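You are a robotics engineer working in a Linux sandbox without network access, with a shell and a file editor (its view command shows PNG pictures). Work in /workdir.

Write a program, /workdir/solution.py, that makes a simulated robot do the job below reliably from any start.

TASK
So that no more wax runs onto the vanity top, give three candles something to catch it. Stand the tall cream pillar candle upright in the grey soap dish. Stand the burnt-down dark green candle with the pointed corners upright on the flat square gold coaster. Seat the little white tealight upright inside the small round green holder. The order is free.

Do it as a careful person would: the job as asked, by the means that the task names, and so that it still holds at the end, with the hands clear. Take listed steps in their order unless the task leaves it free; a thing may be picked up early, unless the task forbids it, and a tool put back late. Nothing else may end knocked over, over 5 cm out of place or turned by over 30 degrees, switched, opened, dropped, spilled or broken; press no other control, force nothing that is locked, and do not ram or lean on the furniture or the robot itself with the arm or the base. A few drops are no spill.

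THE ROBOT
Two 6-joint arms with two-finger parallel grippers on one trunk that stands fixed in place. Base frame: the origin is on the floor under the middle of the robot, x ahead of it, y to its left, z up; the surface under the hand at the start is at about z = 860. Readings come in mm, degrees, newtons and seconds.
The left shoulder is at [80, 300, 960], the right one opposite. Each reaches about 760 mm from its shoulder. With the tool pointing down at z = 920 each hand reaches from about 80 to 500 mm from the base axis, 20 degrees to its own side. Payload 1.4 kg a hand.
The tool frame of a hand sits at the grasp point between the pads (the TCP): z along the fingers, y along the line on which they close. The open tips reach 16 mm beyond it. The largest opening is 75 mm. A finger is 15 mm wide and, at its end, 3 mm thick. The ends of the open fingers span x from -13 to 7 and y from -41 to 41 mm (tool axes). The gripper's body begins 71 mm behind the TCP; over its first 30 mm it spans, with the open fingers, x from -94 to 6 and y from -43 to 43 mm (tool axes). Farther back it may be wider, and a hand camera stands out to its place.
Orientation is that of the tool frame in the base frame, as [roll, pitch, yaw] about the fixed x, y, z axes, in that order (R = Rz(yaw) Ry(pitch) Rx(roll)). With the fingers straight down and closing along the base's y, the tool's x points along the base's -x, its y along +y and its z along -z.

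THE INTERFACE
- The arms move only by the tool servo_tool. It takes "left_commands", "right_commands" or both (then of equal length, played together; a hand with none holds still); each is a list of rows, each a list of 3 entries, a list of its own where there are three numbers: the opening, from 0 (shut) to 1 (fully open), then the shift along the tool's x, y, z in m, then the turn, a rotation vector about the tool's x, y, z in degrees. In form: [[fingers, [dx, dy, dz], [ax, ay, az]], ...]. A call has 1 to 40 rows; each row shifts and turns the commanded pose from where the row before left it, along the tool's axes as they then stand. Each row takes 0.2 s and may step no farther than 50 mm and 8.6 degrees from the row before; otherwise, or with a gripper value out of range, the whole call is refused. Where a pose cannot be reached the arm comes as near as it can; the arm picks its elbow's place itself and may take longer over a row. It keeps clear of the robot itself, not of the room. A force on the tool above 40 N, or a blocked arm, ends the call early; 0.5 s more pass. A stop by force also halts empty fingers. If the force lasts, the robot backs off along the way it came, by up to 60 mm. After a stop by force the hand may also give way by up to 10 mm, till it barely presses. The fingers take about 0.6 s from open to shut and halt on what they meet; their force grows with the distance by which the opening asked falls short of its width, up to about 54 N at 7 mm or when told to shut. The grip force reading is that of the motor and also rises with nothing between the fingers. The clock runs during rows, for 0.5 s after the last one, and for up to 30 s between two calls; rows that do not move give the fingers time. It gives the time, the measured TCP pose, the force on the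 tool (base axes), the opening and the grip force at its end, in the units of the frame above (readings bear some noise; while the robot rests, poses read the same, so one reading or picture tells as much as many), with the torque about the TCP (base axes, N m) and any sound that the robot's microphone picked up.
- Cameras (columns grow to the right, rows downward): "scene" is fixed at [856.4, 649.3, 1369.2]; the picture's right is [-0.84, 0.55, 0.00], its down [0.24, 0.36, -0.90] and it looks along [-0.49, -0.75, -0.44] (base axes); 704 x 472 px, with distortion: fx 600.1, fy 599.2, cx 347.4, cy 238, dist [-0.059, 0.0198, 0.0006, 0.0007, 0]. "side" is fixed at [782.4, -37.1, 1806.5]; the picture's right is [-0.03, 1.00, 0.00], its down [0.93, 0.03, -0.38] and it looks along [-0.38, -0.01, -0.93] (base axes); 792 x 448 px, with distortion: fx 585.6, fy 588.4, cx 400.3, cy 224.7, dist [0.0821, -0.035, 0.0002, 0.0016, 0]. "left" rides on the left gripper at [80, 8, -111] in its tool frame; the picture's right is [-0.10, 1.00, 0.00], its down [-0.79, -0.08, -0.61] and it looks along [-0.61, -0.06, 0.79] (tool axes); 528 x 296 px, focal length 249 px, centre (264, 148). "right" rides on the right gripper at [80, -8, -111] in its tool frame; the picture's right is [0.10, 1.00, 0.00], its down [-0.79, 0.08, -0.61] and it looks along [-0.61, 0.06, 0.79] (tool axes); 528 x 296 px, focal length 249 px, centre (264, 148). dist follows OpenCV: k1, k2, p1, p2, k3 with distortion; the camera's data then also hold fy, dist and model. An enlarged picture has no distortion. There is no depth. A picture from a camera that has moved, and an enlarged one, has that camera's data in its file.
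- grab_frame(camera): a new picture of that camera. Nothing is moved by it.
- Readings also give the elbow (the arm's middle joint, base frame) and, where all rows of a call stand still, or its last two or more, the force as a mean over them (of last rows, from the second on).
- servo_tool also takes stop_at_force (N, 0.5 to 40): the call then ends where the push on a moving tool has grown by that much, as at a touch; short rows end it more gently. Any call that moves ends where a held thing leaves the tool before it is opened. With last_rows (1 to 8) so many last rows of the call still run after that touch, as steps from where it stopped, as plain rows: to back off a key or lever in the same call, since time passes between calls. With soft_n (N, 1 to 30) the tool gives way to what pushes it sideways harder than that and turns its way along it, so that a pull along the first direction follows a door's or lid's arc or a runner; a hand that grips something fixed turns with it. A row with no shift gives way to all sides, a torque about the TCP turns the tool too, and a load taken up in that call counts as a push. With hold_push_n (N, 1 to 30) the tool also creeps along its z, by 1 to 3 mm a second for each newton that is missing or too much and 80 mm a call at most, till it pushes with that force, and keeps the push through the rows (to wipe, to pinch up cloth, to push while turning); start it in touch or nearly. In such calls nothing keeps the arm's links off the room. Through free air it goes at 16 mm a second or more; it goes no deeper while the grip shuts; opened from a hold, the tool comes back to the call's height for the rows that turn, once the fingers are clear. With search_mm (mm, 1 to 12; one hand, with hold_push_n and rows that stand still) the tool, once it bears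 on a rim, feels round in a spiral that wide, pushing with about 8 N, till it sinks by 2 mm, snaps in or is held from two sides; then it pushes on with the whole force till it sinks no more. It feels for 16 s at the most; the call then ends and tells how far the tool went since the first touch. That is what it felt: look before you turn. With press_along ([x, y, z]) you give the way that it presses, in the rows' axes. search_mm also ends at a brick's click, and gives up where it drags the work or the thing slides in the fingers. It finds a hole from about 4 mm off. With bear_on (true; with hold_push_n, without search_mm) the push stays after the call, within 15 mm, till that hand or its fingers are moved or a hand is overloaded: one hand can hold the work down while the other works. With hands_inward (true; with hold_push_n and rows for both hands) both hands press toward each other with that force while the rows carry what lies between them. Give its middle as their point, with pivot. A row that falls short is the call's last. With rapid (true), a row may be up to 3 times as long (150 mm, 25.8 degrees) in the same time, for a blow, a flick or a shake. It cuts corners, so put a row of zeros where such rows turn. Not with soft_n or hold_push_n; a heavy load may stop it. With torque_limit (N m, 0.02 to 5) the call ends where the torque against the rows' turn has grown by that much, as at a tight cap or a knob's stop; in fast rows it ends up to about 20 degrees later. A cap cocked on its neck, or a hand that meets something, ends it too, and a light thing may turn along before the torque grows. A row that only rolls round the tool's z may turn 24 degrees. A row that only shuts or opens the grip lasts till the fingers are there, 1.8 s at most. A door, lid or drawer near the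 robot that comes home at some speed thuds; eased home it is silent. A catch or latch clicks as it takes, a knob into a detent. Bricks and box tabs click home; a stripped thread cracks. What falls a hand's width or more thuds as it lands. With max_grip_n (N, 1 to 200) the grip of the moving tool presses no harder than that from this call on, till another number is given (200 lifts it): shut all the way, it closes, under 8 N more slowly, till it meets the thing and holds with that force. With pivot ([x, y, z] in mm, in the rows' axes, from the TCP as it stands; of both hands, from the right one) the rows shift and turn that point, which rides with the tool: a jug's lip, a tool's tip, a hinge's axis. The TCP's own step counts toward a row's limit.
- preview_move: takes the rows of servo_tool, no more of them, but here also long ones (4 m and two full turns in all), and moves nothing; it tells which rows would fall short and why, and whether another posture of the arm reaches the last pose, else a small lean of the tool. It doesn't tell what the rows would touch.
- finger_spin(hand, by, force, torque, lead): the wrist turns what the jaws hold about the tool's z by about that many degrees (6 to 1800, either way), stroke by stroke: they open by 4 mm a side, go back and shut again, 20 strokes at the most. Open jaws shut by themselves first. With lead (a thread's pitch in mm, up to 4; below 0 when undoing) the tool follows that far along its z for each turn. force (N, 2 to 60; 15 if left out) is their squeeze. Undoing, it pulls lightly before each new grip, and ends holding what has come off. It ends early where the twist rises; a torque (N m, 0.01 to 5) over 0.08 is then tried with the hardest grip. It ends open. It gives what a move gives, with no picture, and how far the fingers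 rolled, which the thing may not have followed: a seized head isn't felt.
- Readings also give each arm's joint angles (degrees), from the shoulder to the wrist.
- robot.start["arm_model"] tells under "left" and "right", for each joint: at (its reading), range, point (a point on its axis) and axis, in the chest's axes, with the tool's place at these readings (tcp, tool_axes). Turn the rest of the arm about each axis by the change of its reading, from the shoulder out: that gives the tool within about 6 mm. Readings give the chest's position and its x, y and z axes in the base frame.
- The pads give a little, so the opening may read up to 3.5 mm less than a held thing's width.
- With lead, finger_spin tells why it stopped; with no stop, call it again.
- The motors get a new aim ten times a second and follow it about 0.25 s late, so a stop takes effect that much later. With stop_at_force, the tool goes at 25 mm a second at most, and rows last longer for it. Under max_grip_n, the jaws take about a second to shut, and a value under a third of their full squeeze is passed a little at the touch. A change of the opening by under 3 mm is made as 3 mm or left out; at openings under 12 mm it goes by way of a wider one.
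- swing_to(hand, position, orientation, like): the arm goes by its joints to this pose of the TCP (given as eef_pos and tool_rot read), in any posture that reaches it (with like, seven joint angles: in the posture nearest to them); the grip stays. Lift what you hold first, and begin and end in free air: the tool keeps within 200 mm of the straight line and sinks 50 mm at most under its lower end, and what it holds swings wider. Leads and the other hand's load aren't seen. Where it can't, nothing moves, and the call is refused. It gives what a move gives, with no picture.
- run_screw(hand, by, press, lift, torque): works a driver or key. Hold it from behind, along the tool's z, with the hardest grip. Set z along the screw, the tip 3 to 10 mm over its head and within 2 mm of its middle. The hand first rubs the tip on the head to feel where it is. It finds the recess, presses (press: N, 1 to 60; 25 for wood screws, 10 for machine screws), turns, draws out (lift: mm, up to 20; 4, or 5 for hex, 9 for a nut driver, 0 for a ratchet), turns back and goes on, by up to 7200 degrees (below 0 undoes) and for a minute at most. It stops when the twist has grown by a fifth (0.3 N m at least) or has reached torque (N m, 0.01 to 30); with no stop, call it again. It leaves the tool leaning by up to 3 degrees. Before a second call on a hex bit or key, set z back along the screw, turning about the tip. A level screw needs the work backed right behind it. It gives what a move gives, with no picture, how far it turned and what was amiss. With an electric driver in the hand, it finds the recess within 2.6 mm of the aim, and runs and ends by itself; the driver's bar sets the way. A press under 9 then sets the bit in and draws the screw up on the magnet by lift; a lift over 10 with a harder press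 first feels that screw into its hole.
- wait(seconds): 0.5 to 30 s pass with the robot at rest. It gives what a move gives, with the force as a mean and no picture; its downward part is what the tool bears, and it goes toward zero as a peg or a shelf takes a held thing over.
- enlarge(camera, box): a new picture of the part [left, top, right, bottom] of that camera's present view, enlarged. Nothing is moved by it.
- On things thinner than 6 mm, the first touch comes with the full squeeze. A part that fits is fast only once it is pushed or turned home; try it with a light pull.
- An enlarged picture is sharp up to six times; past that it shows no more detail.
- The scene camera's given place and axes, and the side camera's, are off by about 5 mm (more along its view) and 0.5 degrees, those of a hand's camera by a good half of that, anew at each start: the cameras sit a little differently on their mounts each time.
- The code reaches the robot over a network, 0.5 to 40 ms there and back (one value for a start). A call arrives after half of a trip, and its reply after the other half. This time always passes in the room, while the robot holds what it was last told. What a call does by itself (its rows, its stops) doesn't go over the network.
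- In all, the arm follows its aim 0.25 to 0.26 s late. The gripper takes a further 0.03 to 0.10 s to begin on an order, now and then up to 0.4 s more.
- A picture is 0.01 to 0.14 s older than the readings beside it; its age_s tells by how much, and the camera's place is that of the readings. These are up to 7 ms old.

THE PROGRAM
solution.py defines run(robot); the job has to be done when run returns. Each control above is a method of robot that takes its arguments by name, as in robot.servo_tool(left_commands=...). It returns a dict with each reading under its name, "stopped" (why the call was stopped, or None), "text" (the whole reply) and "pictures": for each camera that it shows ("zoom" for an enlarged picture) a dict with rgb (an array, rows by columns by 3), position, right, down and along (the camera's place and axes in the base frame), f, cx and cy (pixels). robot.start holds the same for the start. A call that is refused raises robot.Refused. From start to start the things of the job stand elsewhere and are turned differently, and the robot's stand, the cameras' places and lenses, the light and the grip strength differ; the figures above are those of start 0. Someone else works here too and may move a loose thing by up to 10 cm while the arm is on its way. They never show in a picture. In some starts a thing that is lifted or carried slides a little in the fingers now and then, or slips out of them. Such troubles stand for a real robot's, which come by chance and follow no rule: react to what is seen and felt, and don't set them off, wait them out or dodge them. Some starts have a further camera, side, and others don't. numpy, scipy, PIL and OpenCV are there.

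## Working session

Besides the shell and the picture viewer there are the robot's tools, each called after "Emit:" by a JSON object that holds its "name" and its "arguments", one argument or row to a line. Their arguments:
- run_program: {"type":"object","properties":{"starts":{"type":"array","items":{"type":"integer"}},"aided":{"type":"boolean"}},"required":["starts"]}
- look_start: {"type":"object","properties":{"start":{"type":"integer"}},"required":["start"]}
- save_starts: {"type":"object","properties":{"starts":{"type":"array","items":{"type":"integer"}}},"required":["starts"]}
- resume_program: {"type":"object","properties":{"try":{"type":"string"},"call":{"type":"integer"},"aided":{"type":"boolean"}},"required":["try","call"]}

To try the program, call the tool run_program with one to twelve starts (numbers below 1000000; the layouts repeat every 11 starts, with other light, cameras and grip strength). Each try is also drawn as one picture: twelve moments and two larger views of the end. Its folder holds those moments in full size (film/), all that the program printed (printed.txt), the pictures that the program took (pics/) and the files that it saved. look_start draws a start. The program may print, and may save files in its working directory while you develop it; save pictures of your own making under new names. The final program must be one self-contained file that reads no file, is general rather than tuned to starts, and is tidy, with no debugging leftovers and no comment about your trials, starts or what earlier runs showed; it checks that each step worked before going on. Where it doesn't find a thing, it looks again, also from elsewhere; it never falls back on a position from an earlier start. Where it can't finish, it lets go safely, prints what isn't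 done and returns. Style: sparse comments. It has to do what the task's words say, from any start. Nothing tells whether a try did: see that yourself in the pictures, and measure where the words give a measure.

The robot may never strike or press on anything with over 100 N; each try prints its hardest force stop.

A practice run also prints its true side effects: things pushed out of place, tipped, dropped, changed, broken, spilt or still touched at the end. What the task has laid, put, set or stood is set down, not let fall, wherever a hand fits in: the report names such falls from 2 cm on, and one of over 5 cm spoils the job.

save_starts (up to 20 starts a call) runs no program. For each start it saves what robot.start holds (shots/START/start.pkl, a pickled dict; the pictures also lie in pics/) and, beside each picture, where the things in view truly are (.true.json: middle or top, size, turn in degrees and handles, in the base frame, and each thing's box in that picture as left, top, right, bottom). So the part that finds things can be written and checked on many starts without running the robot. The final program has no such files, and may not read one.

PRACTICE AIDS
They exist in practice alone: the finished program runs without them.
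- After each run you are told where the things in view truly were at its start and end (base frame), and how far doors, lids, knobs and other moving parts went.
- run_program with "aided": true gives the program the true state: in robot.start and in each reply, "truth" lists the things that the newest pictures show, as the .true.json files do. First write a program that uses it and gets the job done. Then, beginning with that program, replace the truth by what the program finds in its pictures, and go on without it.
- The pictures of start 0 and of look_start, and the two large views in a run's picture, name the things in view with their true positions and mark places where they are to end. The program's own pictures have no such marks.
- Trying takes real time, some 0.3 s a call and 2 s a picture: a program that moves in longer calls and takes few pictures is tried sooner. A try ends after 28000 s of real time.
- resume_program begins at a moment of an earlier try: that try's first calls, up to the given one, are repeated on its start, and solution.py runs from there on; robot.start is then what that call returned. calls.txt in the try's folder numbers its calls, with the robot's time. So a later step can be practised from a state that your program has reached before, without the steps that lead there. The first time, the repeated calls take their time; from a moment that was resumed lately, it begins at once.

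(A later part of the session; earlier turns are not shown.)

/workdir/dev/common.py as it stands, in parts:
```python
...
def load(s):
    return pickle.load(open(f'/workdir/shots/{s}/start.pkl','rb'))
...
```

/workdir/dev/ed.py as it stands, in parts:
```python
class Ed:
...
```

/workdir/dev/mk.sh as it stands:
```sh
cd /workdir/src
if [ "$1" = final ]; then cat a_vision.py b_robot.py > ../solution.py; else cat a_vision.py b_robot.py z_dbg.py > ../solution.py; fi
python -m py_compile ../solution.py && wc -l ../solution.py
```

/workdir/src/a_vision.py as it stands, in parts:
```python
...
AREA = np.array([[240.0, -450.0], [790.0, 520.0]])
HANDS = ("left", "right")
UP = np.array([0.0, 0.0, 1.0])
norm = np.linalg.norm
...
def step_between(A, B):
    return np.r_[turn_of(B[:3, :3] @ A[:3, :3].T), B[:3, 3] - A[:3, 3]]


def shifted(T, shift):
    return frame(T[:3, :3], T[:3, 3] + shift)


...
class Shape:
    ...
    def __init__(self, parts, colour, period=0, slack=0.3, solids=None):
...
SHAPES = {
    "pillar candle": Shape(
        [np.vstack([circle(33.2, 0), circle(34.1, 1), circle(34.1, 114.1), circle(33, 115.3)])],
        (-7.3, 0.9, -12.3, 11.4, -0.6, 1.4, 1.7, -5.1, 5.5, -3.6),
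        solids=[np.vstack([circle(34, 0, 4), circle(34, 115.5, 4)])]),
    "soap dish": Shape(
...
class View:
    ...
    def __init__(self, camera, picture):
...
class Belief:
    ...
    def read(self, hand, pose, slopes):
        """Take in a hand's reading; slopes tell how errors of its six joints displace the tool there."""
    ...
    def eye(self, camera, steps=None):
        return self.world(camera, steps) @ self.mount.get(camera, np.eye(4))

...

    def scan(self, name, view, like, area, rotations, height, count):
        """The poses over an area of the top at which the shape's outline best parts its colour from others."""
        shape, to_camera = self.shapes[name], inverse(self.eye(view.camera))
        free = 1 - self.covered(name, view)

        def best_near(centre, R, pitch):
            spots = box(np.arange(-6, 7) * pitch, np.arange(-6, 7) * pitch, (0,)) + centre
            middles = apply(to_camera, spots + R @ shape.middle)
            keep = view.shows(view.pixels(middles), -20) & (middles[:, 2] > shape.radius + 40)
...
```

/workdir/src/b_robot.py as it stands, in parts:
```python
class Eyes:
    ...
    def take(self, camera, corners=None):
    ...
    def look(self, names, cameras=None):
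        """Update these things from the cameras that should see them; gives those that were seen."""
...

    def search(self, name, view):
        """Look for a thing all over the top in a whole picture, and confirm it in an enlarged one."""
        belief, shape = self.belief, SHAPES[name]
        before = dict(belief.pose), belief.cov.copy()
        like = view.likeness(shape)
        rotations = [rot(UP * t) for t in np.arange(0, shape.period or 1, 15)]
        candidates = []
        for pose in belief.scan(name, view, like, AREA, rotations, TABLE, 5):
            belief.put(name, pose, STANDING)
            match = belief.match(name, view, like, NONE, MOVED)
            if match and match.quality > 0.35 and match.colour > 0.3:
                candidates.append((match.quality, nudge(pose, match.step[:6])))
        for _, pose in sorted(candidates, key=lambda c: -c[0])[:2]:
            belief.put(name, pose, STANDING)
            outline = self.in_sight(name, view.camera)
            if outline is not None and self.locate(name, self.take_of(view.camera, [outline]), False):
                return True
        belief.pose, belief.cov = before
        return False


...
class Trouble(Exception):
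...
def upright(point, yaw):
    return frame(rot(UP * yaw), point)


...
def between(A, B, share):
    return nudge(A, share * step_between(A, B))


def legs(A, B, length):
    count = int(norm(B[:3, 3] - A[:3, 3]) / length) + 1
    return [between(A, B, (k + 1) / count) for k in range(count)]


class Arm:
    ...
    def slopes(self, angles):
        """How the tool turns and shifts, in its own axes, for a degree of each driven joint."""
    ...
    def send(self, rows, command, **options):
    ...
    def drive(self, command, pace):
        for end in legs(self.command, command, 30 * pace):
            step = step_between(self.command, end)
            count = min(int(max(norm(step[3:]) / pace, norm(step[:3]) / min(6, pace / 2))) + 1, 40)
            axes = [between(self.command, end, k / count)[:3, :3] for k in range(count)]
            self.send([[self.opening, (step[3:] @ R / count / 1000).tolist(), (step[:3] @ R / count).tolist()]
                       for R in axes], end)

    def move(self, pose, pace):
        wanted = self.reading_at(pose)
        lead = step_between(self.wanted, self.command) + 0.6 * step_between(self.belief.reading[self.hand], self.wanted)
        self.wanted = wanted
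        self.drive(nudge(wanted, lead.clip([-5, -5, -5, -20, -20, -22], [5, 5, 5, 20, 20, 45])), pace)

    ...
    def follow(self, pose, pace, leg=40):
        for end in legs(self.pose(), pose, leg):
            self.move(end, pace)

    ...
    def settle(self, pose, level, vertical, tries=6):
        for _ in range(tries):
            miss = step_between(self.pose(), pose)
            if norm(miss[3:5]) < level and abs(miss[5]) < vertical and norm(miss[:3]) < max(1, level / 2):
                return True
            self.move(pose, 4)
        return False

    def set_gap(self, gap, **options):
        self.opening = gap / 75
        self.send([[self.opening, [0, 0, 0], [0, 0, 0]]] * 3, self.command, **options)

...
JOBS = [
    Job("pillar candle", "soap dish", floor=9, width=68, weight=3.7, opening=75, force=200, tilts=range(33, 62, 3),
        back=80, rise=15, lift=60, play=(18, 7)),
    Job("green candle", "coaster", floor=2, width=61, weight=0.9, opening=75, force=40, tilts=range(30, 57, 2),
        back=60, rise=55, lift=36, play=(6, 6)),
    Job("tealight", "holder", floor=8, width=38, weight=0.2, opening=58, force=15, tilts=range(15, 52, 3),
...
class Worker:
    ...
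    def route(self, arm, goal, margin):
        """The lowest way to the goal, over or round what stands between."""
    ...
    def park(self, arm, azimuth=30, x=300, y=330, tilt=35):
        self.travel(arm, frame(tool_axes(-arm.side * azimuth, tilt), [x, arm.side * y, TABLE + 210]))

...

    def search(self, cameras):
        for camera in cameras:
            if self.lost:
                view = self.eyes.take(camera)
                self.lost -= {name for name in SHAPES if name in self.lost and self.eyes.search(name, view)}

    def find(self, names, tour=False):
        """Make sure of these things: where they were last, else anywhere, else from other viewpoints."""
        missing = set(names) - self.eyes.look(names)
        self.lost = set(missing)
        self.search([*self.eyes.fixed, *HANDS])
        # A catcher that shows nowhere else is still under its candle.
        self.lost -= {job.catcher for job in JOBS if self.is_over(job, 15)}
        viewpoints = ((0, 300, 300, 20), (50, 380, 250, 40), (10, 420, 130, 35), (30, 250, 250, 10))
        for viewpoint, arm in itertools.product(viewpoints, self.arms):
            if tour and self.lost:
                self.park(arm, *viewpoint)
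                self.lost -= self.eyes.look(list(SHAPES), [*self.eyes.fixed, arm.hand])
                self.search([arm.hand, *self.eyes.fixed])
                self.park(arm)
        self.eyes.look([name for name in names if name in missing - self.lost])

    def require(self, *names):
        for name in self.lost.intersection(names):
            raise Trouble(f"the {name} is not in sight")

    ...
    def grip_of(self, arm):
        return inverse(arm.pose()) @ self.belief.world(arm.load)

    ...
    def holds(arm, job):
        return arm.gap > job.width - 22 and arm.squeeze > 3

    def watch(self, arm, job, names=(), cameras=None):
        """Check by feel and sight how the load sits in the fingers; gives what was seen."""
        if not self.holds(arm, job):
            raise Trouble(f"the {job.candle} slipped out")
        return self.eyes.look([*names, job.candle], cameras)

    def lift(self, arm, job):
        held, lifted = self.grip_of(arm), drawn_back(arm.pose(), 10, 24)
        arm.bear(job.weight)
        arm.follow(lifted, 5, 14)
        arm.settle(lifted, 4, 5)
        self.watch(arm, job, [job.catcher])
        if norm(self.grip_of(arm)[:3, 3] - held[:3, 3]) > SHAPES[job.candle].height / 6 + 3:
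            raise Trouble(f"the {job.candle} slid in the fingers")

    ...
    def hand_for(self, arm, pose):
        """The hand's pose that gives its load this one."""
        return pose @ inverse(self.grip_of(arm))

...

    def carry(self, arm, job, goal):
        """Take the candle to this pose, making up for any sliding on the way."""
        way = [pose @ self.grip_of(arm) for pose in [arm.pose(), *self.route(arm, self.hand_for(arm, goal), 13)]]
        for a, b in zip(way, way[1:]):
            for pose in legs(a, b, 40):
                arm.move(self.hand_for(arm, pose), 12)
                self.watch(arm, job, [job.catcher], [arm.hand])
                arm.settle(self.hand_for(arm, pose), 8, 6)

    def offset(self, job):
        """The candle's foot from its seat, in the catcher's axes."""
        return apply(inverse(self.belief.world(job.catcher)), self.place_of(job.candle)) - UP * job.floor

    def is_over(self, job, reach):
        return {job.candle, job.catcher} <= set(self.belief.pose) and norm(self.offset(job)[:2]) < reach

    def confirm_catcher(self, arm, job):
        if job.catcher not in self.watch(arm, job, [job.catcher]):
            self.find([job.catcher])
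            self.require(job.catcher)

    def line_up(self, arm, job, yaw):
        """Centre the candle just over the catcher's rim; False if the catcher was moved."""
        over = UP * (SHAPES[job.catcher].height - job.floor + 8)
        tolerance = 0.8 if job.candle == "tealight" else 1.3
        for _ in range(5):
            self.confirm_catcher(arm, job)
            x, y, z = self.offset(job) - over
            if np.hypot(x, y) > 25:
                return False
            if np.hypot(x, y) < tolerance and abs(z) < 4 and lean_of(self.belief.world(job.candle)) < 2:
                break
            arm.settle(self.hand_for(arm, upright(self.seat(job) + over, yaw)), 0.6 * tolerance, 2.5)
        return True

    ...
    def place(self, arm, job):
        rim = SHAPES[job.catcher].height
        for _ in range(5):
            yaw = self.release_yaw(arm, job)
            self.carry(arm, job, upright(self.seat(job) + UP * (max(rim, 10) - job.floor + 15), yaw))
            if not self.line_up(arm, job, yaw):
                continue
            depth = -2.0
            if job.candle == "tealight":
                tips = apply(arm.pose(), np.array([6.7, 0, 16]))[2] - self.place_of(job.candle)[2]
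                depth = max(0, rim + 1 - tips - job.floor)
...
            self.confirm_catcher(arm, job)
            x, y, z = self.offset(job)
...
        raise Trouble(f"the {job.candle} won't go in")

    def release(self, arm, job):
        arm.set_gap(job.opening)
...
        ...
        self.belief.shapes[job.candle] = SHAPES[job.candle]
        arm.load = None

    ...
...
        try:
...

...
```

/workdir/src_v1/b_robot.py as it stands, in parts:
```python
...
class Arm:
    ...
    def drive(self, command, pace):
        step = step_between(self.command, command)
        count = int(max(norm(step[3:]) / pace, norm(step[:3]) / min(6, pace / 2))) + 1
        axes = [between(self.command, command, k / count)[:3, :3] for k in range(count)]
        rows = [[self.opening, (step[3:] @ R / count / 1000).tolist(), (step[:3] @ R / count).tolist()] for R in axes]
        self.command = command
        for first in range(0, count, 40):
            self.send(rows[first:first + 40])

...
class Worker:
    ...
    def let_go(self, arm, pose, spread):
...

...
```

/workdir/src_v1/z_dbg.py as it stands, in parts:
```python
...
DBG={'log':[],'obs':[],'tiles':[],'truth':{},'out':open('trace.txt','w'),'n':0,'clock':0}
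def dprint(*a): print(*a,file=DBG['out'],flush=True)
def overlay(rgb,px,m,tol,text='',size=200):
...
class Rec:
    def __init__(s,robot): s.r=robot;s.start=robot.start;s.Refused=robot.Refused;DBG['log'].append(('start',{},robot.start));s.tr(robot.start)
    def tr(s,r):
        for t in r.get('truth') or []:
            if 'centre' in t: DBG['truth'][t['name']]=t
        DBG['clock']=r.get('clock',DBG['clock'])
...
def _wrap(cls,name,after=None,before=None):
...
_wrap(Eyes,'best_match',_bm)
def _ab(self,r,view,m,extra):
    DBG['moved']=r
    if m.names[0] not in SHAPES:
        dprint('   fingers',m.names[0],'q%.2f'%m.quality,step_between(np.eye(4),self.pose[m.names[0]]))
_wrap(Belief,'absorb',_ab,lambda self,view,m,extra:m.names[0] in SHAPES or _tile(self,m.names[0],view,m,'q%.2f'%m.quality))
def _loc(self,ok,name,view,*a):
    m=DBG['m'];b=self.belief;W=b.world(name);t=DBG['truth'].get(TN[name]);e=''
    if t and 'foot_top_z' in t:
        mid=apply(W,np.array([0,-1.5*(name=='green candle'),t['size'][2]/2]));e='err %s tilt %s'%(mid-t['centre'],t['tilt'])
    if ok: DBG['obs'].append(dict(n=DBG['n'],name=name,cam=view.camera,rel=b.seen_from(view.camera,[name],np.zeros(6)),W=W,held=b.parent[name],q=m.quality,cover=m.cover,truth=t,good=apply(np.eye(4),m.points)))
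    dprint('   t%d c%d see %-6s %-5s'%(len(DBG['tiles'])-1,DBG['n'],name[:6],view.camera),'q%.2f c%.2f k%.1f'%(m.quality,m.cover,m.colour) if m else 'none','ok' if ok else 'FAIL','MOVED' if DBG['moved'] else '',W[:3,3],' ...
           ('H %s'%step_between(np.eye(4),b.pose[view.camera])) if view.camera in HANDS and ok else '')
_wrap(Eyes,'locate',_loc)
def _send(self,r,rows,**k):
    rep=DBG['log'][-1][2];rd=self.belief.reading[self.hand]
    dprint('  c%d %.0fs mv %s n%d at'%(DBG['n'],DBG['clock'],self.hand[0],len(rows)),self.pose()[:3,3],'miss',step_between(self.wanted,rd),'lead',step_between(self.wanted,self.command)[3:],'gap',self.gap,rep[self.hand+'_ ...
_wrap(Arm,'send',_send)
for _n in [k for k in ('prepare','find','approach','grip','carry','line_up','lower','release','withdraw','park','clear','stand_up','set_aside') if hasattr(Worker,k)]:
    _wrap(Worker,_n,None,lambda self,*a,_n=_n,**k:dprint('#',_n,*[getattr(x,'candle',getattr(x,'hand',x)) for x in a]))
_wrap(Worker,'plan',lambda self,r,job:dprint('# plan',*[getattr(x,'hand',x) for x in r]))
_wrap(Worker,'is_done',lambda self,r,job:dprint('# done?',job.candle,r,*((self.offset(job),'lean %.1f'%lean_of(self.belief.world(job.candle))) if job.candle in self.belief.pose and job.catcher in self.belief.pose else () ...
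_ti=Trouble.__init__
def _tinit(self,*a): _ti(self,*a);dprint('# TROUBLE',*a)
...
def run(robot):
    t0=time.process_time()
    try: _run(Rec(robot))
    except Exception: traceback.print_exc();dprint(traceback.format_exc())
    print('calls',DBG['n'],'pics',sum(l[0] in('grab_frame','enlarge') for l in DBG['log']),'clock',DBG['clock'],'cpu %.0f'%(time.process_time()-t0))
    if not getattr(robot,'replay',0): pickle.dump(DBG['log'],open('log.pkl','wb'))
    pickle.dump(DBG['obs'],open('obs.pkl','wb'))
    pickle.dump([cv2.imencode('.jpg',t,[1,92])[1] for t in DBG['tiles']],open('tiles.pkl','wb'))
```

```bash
            self.lower(arm, upright(self.seat(job) + UP * depth, yaw))
            self.confirm_catcher(arm, job)
            x, y, z = self.offset(job)
            if abs(x) < job.play[0] - 2 and abs(y) < job.play[1] - 2 and z < max(depth, 0) + 4:
                return self.release(arm, job)
            arm.follow(shifted(arm.pose(), UP * (rim - job.floor + 15 - z)), 5, 14)
        raise Trouble(f"the {job.candle} won't go in")

    def release(self, arm, job):
        arm.set_gap(job.opening)
        level = self.seat(job)[2] if self.is_over(job, max(job.play) + 3) else TABLE
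        self.belief.put(job.candle, upright([*self.place_of(job.candle)[:2], level], self.yaw_of(job.candle)), SET_DOWN)
        self.belief.shapes[job.candle] = SHAPES[job.candle]
        arm.load = None

    def set_aside(self, arm, job, origin):
        """Stand the load on the nearest free spot on the way back to where it came from."""
        here = self.belief.world(job.candle)
        for share in np.linspace(0, 1, 21):
            spot = between(upright([*here[:2, 3], TABLE], self.yaw_of(job.candle)), origin, share)
            if self.pose_cost(arm, job, self.hand_for(arm, spot), ()) < 35:
                if share:
                    self.carry(arm, job, shifted(spot, UP * 20))
                break
        else:
            spot = shifted(here, UP * (TABLE - apply(here, SHAPES[job.candle].points)[:, 2].min()))
        self.lower(arm, shifted(spot, -2 * UP))

    def withdraw(self, arm, job):
        arm.set_gap(job.opening)
        start = arm.pose()
        arm.wanted = self.belief.reading[arm.hand]
        if job.candle != "pillar candle":
            start = shifted(start, UP * 12)
            arm.follow(start, 5)
        arm.follow(self.stand_off(job, start), 10, 30)
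        self.eyes.look([job.catcher, job.candle], [arm.hand])

    # ---- the whole

    def is_done(self, job):
        if self.lost & {job.candle, job.catcher}:
            return False
        x, y, z = self.offset(job)
        return (abs(x) < job.play[0] and abs(y) < job.play[1] and abs(z) < 4
                and lean_of(self.belief.world(job.candle)) < 7)

    def tries(self, step, *arguments):
        try:
            step(*arguments)
            return True
        except self.troubles as trouble:
            print(f"Hitch: {trouble}")
            return False

    def attempt(self, job):
        """One try at a job; it always ends with the hand empty and parked."""
        self.require(job.catcher, job.candle)
        arm, azimuth, tilt = self.plan(job)
        origin = upright([*self.place_of(job.candle)[:2], TABLE], self.yaw_of(job.candle))
        if self.tries(self.approach, arm, job, azimuth, tilt):
            all(self.tries(step, arm, job) for step in (self.grip, self.lift, self.place))
        if arm.load and self.holds(arm, job):
            self.tries(self.set_aside, arm, job, origin)
        if arm.load:
            self.tries(self.release, arm, job)
        for _ in range(3):
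            if self.tries(self.withdraw, arm, job) and self.tries(arm.set_gap, 75) and self.tries(self.park, arm):
                break
        self.eyes.look([job.catcher, job.candle])

    def work(self):
        self.prepare()
        self.find(list(SHAPES), tour=True)
        for job in [job for job in JOBS for _ in range(2)] * 3:
            if not self.is_done(job) and self.tries(self.attempt, job):
                self.find(list(SHAPES), tour=True)


def run(robot):
    worker = Worker(robot)
    worker.tries(worker.work)
    for job in JOBS:
        print(("Done" if worker.is_done(job) else "NOT done") + f": the {job.candle} onto the {job.catcher}")
E
python - <<'E'
import pickle
s=pickle.load(open('/workdir/shots/0/start.pkl','rb'));print(s.keys());print({k:(v if not hasattr(v,'__len__') else len(v)) for k,v in s['arm_model']['left'].items()}, s['arm_model'].keys());print([('side' in pickle.load(open(f'/workdir/shots/{i}/start.pkl','rb'))['pictures']) for i in range(20)])
E
```

```text
dict_keys(['stopped', 'text', 'clock', 'left_eef_pos', 'left_tool_rot', 'left_contact_force', 'left_ft_torque', 'left_finger_gap', 'left_finger_force', 'left_joint angles', 'left_elbow', 'right_eef_pos', 'right_tool_rot', 'right_contact_force', 'right_ft_torque', 'right_finger_gap', 'right_finger_force', 'right_joint angles', 'right_elbow', 'chest position', 'chest axes', 'pictures', 'arm_model'])
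{'at': 7, 'range': 7, 'point': 7, 'axis': 7, 'slides': 7, 'tcp': 3, 'tool_axes': 3} dict_keys(['left', 'right'])
[True, True, True, True, True, True, True, True, True, True, True, True, True, True, True, True, True, True, True, True]
```

```bash
cd /workdir/dev; python - <<'E'
from ed import Ed
r=Ed('b_robot.py')
r.between('        for end in legs(self.command, command, 30 * pace):','    def move(','''        step = step_between(self.command, command)
        count = min(int(max(norm(step[3:]) / pace, norm(step[:3]) / min(6, pace / 2))) + 1, 40)
        axes = [between(self.command, command, k / count)[:3, :3] for k in range(count)]
        self.send([[self.opening, (step[3:] @ R / count / 1000).tolist(), (step[:3] @ R / count).tolist()]
                   for R in axes], command)

''')
r('''    def search(self, name, view):
        """Look for a thing all over the top in a whole picture, and confirm it in an enlarged one."""
        belief, shape = self.belief, SHAPES[name]
''','''    def search(self, name, view, everywhere):
        """Look for a thing in a whole picture, and confirm it in an enlarged one."""
        belief, shape = self.belief, SHAPES[name]
        area = AREA if everywhere else belief.pose[name][:2, 3] + [[-130], [130]]
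''')
r('like, AREA, rotations','like, area, rotations')
r.between('    def search(self, cameras):','    def require(','''    def search(self, cameras, everywhere):
        for camera in cameras:
            if self.lost:
                view = self.eyes.take(camera)
                self.lost -= {name for name in sorted(self.lost) if self.eyes.search(name, view, everywhere)}
        # A catcher that shows nowhere else is still under its candle.
        self.lost -= {job.catcher for job in JOBS if self.is_over(job, 15)}

    def survey(self):
        """Make sure of all things: where they were last, else anywhere, else from other viewpoints."""
        missing = set(SHAPES) - self.eyes.look(SHAPES)
        self.lost = set(missing)
        self.search([*self.eyes.fixed, *HANDS], True)
        viewpoints = ((0, 300, 300, 20), (50, 380, 250, 40), (10, 420, 130, 35), (30, 250, 250, 10))
        for viewpoint, arm in itertools.product(viewpoints, self.arms):
            if self.lost:
                self.park(arm, *viewpoint)
                self.lost -= self.eyes.look(SHAPES, [*self.eyes.fixed, arm.hand])
                self.search([arm.hand, *self.eyes.fixed], True)
                self.park(arm)
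        self.eyes.look(sorted(missing - self.lost))

''')
r('self.eyes.look(list(SHAPES), [*self.eyes.fixed, arm.hand])\n        arm.set_gap','self.eyes.look(SHAPES, [*self.eyes.fixed, arm.hand])\n        arm.set_gap')
r.between('    def watch(','    def lift(','''    def watch(self, arm, job, cameras=None):
        """Check by feel and sight how the load sits in the fingers, and where its catcher is now."""
        if not self.holds(arm, job):
            raise Trouble(f"the {job.candle} slipped out")
        self.lost = {job.catcher} - self.eyes.look([job.catcher, job.candle], cameras)
        if cameras:
            self.lost -= self.eyes.look(self.lost)
        self.search([*self.eyes.fixed, *HANDS], False)

''')
r('self.watch(arm, job, [job.catcher])\n        if norm','self.watch(arm, job)\n        if norm')
r.between('    def carry(','    def offset(','''    def carry(self, arm, job, goal):
        """Take the candle to this pose, making up for any sliding; False if its catcher is moved meanwhile."""
        seat = self.seat(job)
        way = [pose @ self.grip_of(arm) for pose in [arm.pose(), *self.route(arm, self.hand_for(arm, goal), 13)]]
        for a, b in zip(way, way[1:]):
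            for pose in legs(a, b, 40):
                arm.move(self.hand_for(arm, pose), 12)
                self.watch(arm, job, [arm.hand])
                arm.settle(self.hand_for(arm, pose), 8, 6)
                if norm(self.seat(job) - seat) > 20:
                    return False
        return True

''')
r.between('    def confirm_catcher(','    def line_up(','')
r('''            self.confirm_catcher(arm, job)
            x, y, z = self.offset(job) - over
            if np.hypot(x, y) > 25:''','''            self.watch(arm, job)
            self.require(job.catcher)
            x, y, z = self.offset(job) - over
            if np.hypot(x, y) > 25:''')
r('''            self.carry(arm, job, upright(self.seat(job) + UP * (max(rim, 10) - job.floor + 15), yaw))
            if not self.line_up(arm, job, yaw):
''','''            above = upright(self.seat(job) + UP * (max(rim, 10) - job.floor + 15), yaw)
            if not (self.carry(arm, job, above) and self.line_up(arm, job, yaw)):
''')
r('            self.confirm_catcher(arm, job)\n','            self.watch(arm, job)\n')
r('''    def release(self, arm, job):
        arm.set_gap(job.opening)
''','''    def let_go(self, arm, job):
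''')
r('''        arm.load = None

    def set_aside''','''        arm.load = None

    def set_aside''')
r('return self.release(arm, job)','return self.let_go(arm, job)')
r('''        if arm.load:
            self.tries(self.release, arm, job)
''','''        if arm.load:
            self.let_go(arm, job)
''')
r('''        arm.set_gap(job.opening)
        start = arm.pose()
''','''        for _ in range(3):
            arm.set_gap(job.opening)
            if arm.gap > job.opening - 6:
                break
            # The tips are caught inside a rim.
            arm.set_gap(job.width)
            arm.follow(shifted(arm.pose(), UP * 4), 2)
        start = arm.pose()
''')
r('''        self.find(list(SHAPES), tour=True)
        for job''','''        self.survey()
        for job''')
r('self.find(list(SHAPES), tour=True)','self.survey()')
r('''                if share:
                    self.carry(arm, job, shifted(spot, UP * 20))
                break
''','''                if not share or self.carry(arm, job, shifted(spot, UP * 20)):
                    break
''')
d=Ed('z_dbg.py')
d('''def _ab(self,r,view,m,extra):
    DBG['moved']=r
''','''def _ex(self,r,view,m): DBG['moved']=r[0] and ('HANDOFF' if r[0] in HANDS else 'MOVED')
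_wrap(Belief,'explain',_ex)
def _ab(self,r,view,m,*a):
''')
d('lambda self,view,m,extra:m.names','lambda self,view,m,*a:m.names')
d("'MOVED' if DBG['moved'] else ''","DBG['moved'] or ''")
d("np.array([0,-1.5*(name=='green candle'),t['size'][2]/2])","np.array([0,0,t['size'][2]/2])")
d('def _send(self,r,rows,**k):','def _send(self,r,rows,*a,**k):')
d("('prepare','find','approach','grip','carry','line_up','lower','release','withdraw','park','clear','stand_up','set_aside')","('prepare','survey','attempt','approach','grip','lift','carry','line_up','lower','let_go','withdraw','park','stand_up','set_aside')")
d("*[getattr(x,'candle',getattr(x,'hand',x)) for x in a]))","*[getattr(x,'candle',getattr(x,'hand',x[:3,3] if isinstance(x,np.ndarray) else x)) for x in a]))")
d("    if not getattr(robot,'replay',0): pickle.dump(DBG['log'],open('log.pkl','wb'))","""    DBG['log'][0]=('start',{},{**robot.start,'pictures':{c:{a:b for a,b in p.items() if a!='rgb'} for c,p in robot.start['pictures'].items()}});pickle.dump(DBG['log'],open('log.pkl','wb'))
    if 'w' in DBG:
        for h in HANDS: dprint('joints',h,step_between(np.eye(4),DBG['w'].belief.pose[h+' joints']))""")
d("_ti=Trouble.__init__","_wrap(Worker,'prepare',None,lambda self:DBG.update(w=self))\n_wrap(Eyes,'search',lambda self,r,name,view,e:dprint('   search',name,view.camera,r))\n_ti=Trouble.__init__")
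d("def __init__(s,robot): s.r=robot;s.start=robot.start;","def __init__(s,robot):\n        s.r=robot;s.start=robot.start\n        if NOSIDE(robot.start): s.start={**s.start,'pictures':{c:p for c,p in s.start['pictures'].items() if c!='side'}};print('side camera dropped')\n        ")
d("def dprint(","NOSIDE=lambda s:int(round(abs(s['pictures']['scene']['position'][0])*10))%2==0\ndef dprint(")
E
bash mk.sh; python - <<'E'
import sys;sys.path.insert(0,'/workdir/dev')
from common import *
exec(open('/workdir/src/a_vision.py').read()+open('/workdir/src/b_robot.py').read())
print([int(round(abs(load(i)['pictures']['scene']['position'][0])*10))%2==0 for i in range(20)])
class R:
    start=load(0);Refused=KeyError
w=Worker(R);np.set_printoptions(precision=2,suppress=True);print(w.arms[0].slopes(np.array(R.start['left_joint angles'])+0));print(type(R.start['left_joint angles']))
E
```

```text
1243 ../solution.py
[True, True, False, False, False, False, True, True, True, False, True, False, False, False, True, True, True, False, False, False]
[[ 0.01  0.    0.    0.   -1.    0.  ]
 [-0.01  1.    1.    1.    0.   -0.  ]
 [ 1.    0.01  0.01  0.01 -0.   -1.  ]
 [-0.04  1.31  5.42  4.19  0.01  0.  ]
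 [-5.9  -0.04 -0.04 -0.01  2.9  -0.77]
 [-0.04  5.55  3.46 -0.77 -0.   -0.  ]]
<class 'list'>
```

Emit:
{"name": "run_program", "arguments": {
  "starts": [2,3,9,6],
  "aided": true
}}

```text
start 2: the program ran to its end; ended at 318 s after 344 calls; force stops 0; side effects: none; picture: runs/009_start2/film.png
truly, at the start (base frame, mm): pillar candle middle [617.0, 147.0, 919.0], turned 16.0 degrees; soap dish middle [480.0, 365.0, 872.0], turned 75.0 degrees; burnt-down candle middle [600.0, 18.0, 892.0], turned -90.0 degrees; candle coaster middle [540.0, -120.0, 861.0], turned -90.0 degrees; tealight middle [476.0, -37.0, 868.0], turned 27.0 degrees; tealight holder top [462.0, 138.0, 868.0], turned 155.0 degrees; lighter safety slide middle [440.0, -384.0, 882.0], slid to 0.0 (shut 0.0, open 10.0); candle lighter middle [440.0, -454.0, 870.0], turned -90.0 degrees; lighter button middle [440.0, -434.0, 884.0], slid to -0.0 (shut 0.0, open 5.0); plastic scraper middle [520.0, -385.0, 867.0], turned -90.0 degrees; tealight holder middle [462.0, 138.0, 873.0], turned 155.0 degrees; small dish middle [655.0, -245.0, 875.0], turned -90.0 degrees; corner cabinet drawer middle [650.0, -405.0, 737.0], slid to 0.0 (shut 0.0, open 615.0); candle snuffer middle [713.0, 240.0, 877.0], turned 88.0 degrees; hair dryer middle [716.0, -489.0, 883.0], turned -90.0 degrees; top vanity drawer middle [651.0, 130.0, 742.0], slid to 0.0 (shut 0.0, open 615.0)
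truly, at the end (base frame, mm): pillar candle middle [481.0, 367.0, 929.0], turned 40.0 degrees; soap dish middle [480.0, 365.0, 872.0], turned 75.0 degrees; burnt-down candle middle [544.0, -120.0, 894.0], turned -90.0 degrees; candle coaster middle [540.0, -120.0, 861.0], turned -90.0 degrees; tealight middle [462.0, 138.0, 876.0], turned 46.0 degrees; tealight holder top [462.0, 138.0, 868.0], turned 155.0 degrees; lighter safety slide middle [440.0, -384.0, 882.0], slid to 0.0 (shut 0.0, open 10.0); lighter button middle [440.0, -434.0, 884.0], slid to -0.0 (shut 0.0, open 5.0); candle lighter middle [440.0, -454.0, 870.0], turned -90.0 degrees; plastic scraper middle [520.0, -385.0, 867.0], turned -90.0 degrees; tealight holder middle [462.0, 138.0, 873.0], turned 155.0 degrees; small dish middle [655.0, -245.0, 875.0], turned -90.0 degrees
truly, parts that move: lighter safety slide slides from 0 (shut) to 10 (open) mm: 0 at the start, 0 to 0 on the way, 0 at the end; lighter button slides from 0 (shut) to 5 (open) mm: -0 at the start, -0 to -0 on the way, -0 at the end; corner cabinet drawer slides from 0 (shut) to 615 (open) mm: 0 at the start, 0 to 0 on the way, 0 at the end; top vanity drawer slides from 0 (shut) to 615 (open) mm: 0 at the start, 0 to 0 on the way, 0 at the end; cool shot button slides from 0 (shut) to 4 (open) mm: -0 at the start, -0 to -0 on the way, -0 at the end; hair dryer switch slides from 0 (shut) to 28 (open) mm: 0 at the start, 0 to 0 on the way, 0 at the end; candle warmer switch slides from 0 (shut) to 17 (open) mm: 0 at the start, 0 to 0 on the way, 0 at the end; soap pump slides from 0 (shut) to 9 (open) mm: -0 at the start, -0 to -0 on the way, -0 at the end
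Hitch: the green candle is no longer where it was
Done: the pillar candle onto the soap dish
Done: the green candle onto the coaster
Done: the tealight onto the holder
calls 344 pics 170 clock 312.5 cpu 118

start 3: the program ran to its end; ended at 231 s after 260 calls; force stops 0; side effects: none; picture: runs/009_start3/film.png
truly, at the start (base frame, mm): pillar candle middle [617.0, 230.0, 919.0], turned 68.0 degrees; soap dish middle [412.0, 340.0, 872.0], turned 60.0 degrees; burnt-down candle middle [600.0, 18.0, 892.0], turned -90.0 degrees; candle coaster middle [540.0, -120.0, 861.0], turned -90.0 degrees; tealight middle [433.0, 9.0, 868.0], turned -47.0 degrees; tealight holder top [410.0, 114.0, 868.0], turned -121.0 degrees; lighter safety slide middle [440.0, -384.0, 882.0], slid to 0.0 (shut 0.0, open 10.0); candle lighter middle [440.0, -454.0, 870.0], turned -90.0 degrees; lighter button middle [440.0, -434.0, 884.0], slid to -0.0 (shut 0.0, open 5.0); plastic scraper middle [520.0, -385.0, 867.0], turned -90.0 degrees; tealight holder middle [410.0, 114.0, 873.0], turned -121.0 degrees; small dish middle [655.0, -245.0, 875.0], turned -90.0 degrees; corner cabinet drawer middle [650.0, -405.0, 737.0], slid to 0.0 (shut 0.0, open 615.0); hair dryer middle [716.0, -489.0, 883.0], turned -90.0 degrees; cool shot button middle [701.0, -508.0, 887.0], slid to -0.0 (shut 0.0, open 4.0); hair dryer switch middle [712.0, -529.0, 907.0], slid to 0.0 (shut 0.0, open 28.0)
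truly, at the end (base frame, mm): pillar candle middle [414.0, 339.0, 929.0], turned 82.0 degrees; soap dish middle [412.0, 340.0, 872.0], turned 60.0 degrees; burnt-down candle middle [544.0, -124.0, 894.0], turned -90.0 degrees; candle coaster middle [540.0, -120.0, 861.0], turned -90.0 degrees; tealight middle [409.0, 116.0, 876.0], turned -45.0 degrees; tealight holder top [410.0, 114.0, 868.0], turned -121.0 degrees; lighter safety slide middle [440.0, -384.0, 882.0], slid to 0.0 (shut 0.0, open 10.0); lighter button middle [440.0, -434.0, 884.0], slid to -0.0 (shut 0.0, open 5.0); candle lighter middle [440.0, -454.0, 870.0], turned -90.0 degrees; tealight holder middle [410.0, 114.0, 873.0], turned -121.0 degrees; plastic scraper middle [520.0, -385.0, 867.0], turned -90.0 degrees; small dish middle [655.0, -245.0, 875.0], turned -90.0 degrees; hair dryer middle [716.0, -489.0, 883.0], turned -90.0 degrees
truly, parts that move: lighter safety slide slides from 0 (shut) to 10 (open) mm: 0 at the start, 0 to 0 on the way, 0 at the end; lighter button slides from 0 (shut) to 5 (open) mm: -0 at the start, -0 to -0 on the way, -0 at the end; corner cabinet drawer slides from 0 (shut) to 615 (open) mm: 0 at the start, 0 to 0 on the way, 0 at the end; cool shot button slides from 0 (shut) to 4 (open) mm: -0 at the start, -0 to -0 on the way, -0 at the end; hair dryer switch slides from 0 (shut) to 28 (open) mm: 0 at the start, 0 to 0 on the way, 0 at the end; top vanity drawer slides from 0 (shut) to 615 (open) mm: 0 at the start, 0 to 0 on the way, 0 at the end; soap pump slides from 0 (shut) to 9 (open) mm: -0 at the start, -0 to -0 on the way, -0 at the end; second vanity drawer slides from 0 (shut) to 615 (open) mm: 0 at the start, 0 to 0 on the way, 0 at the end
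Done: the pillar candle onto the soap dish
Done: the green candle onto the coaster
Done: the tealight onto the holder
calls 260 pics 132 clock 226.7 cpu 83

start 9: the program ran to its end; ended at 381 s after 391 calls; force stops 0; side effects: none; picture: runs/009_start9/film.png
truly, at the start (base frame, mm): pillar candle middle [635.0, 230.0, 919.0], turned -42.0 degrees; soap dish middle [605.0, 390.0, 872.0], turned 50.0 degrees; burnt-down candle middle [650.0, 18.0, 892.0], turned -90.0 degrees; candle coaster middle [590.0, -120.0, 861.0], turned -90.0 degrees; tealight middle [454.0, -150.0, 868.0], turned 84.0 degrees; tealight holder top [494.0, 91.0, 868.0], turned 134.0 degrees; candle lighter middle [490.0, -454.0, 870.0], turned -90.0 degrees; plastic scraper middle [570.0, -385.0, 867.0], turned -90.0 degrees; tealight holder middle [494.0, 91.0, 873.0], turned 134.0 degrees; small dish middle [705.0, -245.0, 875.0], turned -90.0 degrees; corner cabinet drawer middle [700.0, -405.0, 737.0], slid to 0.0 (shut 0.0, open 615.0); candle snuffer middle [763.0, 240.0, 877.0], turned 88.0 degrees; hair dryer middle [766.0, -489.0, 883.0], turned -90.0 degrees; top vanity drawer middle [701.0, 130.0, 742.0], slid to 0.0 (shut 0.0, open 615.0); cool shot button middle [751.0, -508.0, 887.0], slid to -0.0 (shut 0.0, open 4.0); face cloth middle [518.0, 698.0, 863.0], its own corners [[425.0, 795.0, 863.0], [419.0, 611.0, 864.0], [605.0, 604.0, 863.0], [610.0, 788.0, 863.0]], 100% lying open
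truly, at the end (base frame, mm): pillar candle middle [604.0, 389.0, 929.0], turned -26.0 degrees; soap dish middle [605.0, 390.0, 872.0], turned 50.0 degrees; burnt-down candle middle [592.0, -123.0, 894.0], turned -90.0 degrees; candle coaster middle [590.0, -120.0, 861.0], turned -90.0 degrees; tealight middle [494.0, 90.0, 876.0], turned 107.0 degrees; tealight holder top [494.0, 91.0, 868.0], turned 134.0 degrees; lighter safety slide middle [490.0, -384.0, 882.0], slid to 0.0 (shut 0.0, open 10.0); lighter button middle [490.0, -434.0, 884.0], slid to -0.0 (shut 0.0, open 5.0); candle lighter middle [490.0, -454.0, 870.0], turned -90.0 degrees; plastic scraper middle [570.0, -385.0, 867.0], turned -90.0 degrees; tealight holder middle [494.0, 91.0, 873.0], turned 134.0 degrees
truly, parts that move: corner cabinet drawer slides from 0 (shut) to 615 (open) mm: 0 at the start, 0 to 0 on the way, 0 at the end; top vanity drawer slides from 0 (shut) to 615 (open) mm: 0 at the start, 0 to 0 on the way, 0 at the end; cool shot button slides from 0 (shut) to 4 (open) mm: -0 at the start, -0 to -0 on the way, -0 at the end; lighter safety slide slides from 0 (shut) to 10 (open) mm: 0 at the start, 0 to 0 on the way, 0 at the end; lighter button slides from 0 (shut) to 5 (open) mm: -0 at the start, -0 to -0 on the way, -0 at the end; spray bottle trigger turns from 0 (shut) to 20 (open) degrees: -0 at the start, -0 to -0 on the way, -0 at the end; soap pump slides from 0 (shut) to 9 (open) mm: -0 at the start, -0 to -0 on the way, -0 at the end; second vanity drawer slides from 0 (shut) to 615 (open) mm: 0 at the start, 0 to 0 on the way, 0 at the end
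Hitch: the coaster is out of this grip's reach
Hitch: the right arm stopped: stopped in row 4 (right hand): the held thing left the tool; the commanded pose is now the measured one
Done: the pillar candle onto the soap dish
Done: the green candle onto the coaster
Done: the tealight onto the holder
calls 391 pics 172 clock 377.7 cpu 118

start 6: the program ran to its end; ended at 210 s after 242 calls; force stops 0; side effects: none; picture: runs/009_start6/film.png
truly, at the start (base frame, mm): pillar candle middle [589.0, 153.0, 919.0], turned -69.0 degrees; soap dish middle [458.0, 224.0, 872.0], turned -176.0 degrees; burnt-down candle middle [600.0, -32.0, 892.0], turned -90.0 degrees; candle coaster middle [540.0, -170.0, 861.0], turned -90.0 degrees; tealight middle [413.0, -188.0, 868.0], turned 28.0 degrees; tealight holder top [403.0, 22.0, 868.0], turned -78.0 degrees; lighter safety slide middle [440.0, -434.0, 882.0], slid to 0.0 (shut 0.0, open 10.0); candle lighter middle [440.0, -504.0, 870.0], turned -90.0 degrees; plastic scraper middle [520.0, -435.0, 867.0], turned -90.0 degrees; lighter button middle [440.0, -484.0, 884.0], slid to -0.0 (shut 0.0, open 5.0); small dish middle [655.0, -295.0, 875.0], turned -90.0 degrees; tealight holder middle [403.0, 22.0, 873.0], turned -78.0 degrees; corner cabinet drawer middle [650.0, -455.0, 737.0], slid to 0.0 (shut 0.0, open 615.0); hair dryer middle [716.0, -539.0, 883.0], turned -90.0 degrees; face cloth middle [468.0, 648.0, 863.0], its own corners [[375.0, 745.0, 863.0], [369.0, 561.0, 864.0], [555.0, 554.0, 863.0], [560.0, 738.0, 863.0]], 100% lying open; bath oil bottle middle [789.0, -291.0, 919.0], turned -125.0 degrees
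truly, at the end (base frame, mm): pillar candle middle [458.0, 224.0, 929.0], turned -61.0 degrees; soap dish middle [458.0, 224.0, 872.0], turned -176.0 degrees; burnt-down candle middle [545.0, -169.0, 894.0], turned -91.0 degrees; candle coaster middle [540.0, -170.0, 861.0], turned -90.0 degrees; tealight middle [403.0, 24.0, 876.0], turned 53.0 degrees; tealight holder top [403.0, 22.0, 868.0], turned -78.0 degrees; lighter safety slide middle [440.0, -434.0, 882.0], slid to 0.0 (shut 0.0, open 10.0); candle lighter middle [440.0, -504.0, 870.0], turned -90.0 degrees; lighter button middle [440.0, -484.0, 884.0], slid to -0.0 (shut 0.0, open 5.0); plastic scraper middle [520.0, -435.0, 867.0], turned -90.0 degrees; tealight holder middle [403.0, 22.0, 873.0], turned -78.0 degrees; small dish middle [655.0, -295.0, 875.0], turned -90.0 degrees; face cloth middle [468.0, 648.0, 863.0], its own corners [[375.0, 745.0, 863.0], [369.0, 561.0, 864.0], [555.0, 554.0, 863.0], [560.0, 738.0, 863.0]], 100% lying open
truly, parts that move: lighter safety slide slides from 0 (shut) to 10 (open) mm: 0 at the start, 0 to 0 on the way, 0 at the end; lighter button slides from 0 (shut) to 5 (open) mm: -0 at the start, -0 to -0 on the way, -0 at the end; corner cabinet drawer slides from 0 (shut) to 615 (open) mm: 0 at the start, 0 to 0 on the way, 0 at the end; cool shot button slides from 0 (shut) to 4 (open) mm: -0 at the start, -0 to -0 on the way, -0 at the end; top vanity drawer slides from 0 (shut) to 615 (open) mm: 0 at the start, 0 to 0 on the way, 0 at the end; soap pump slides from 0 (shut) to 9 (open) mm: -0 at the start, -0 to -0 on the way, -0 at the end; second vanity drawer slides from 0 (shut) to 615 (open) mm: 0 at the start, 0 to 0 on the way, 0 at the end
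side camera dropped
Done: the pillar candle onto the soap dish
Done: the green candle onto the coaster
Done: the tealight onto the holder
calls 242 pics 108 clock 208.5 cpu 59
```

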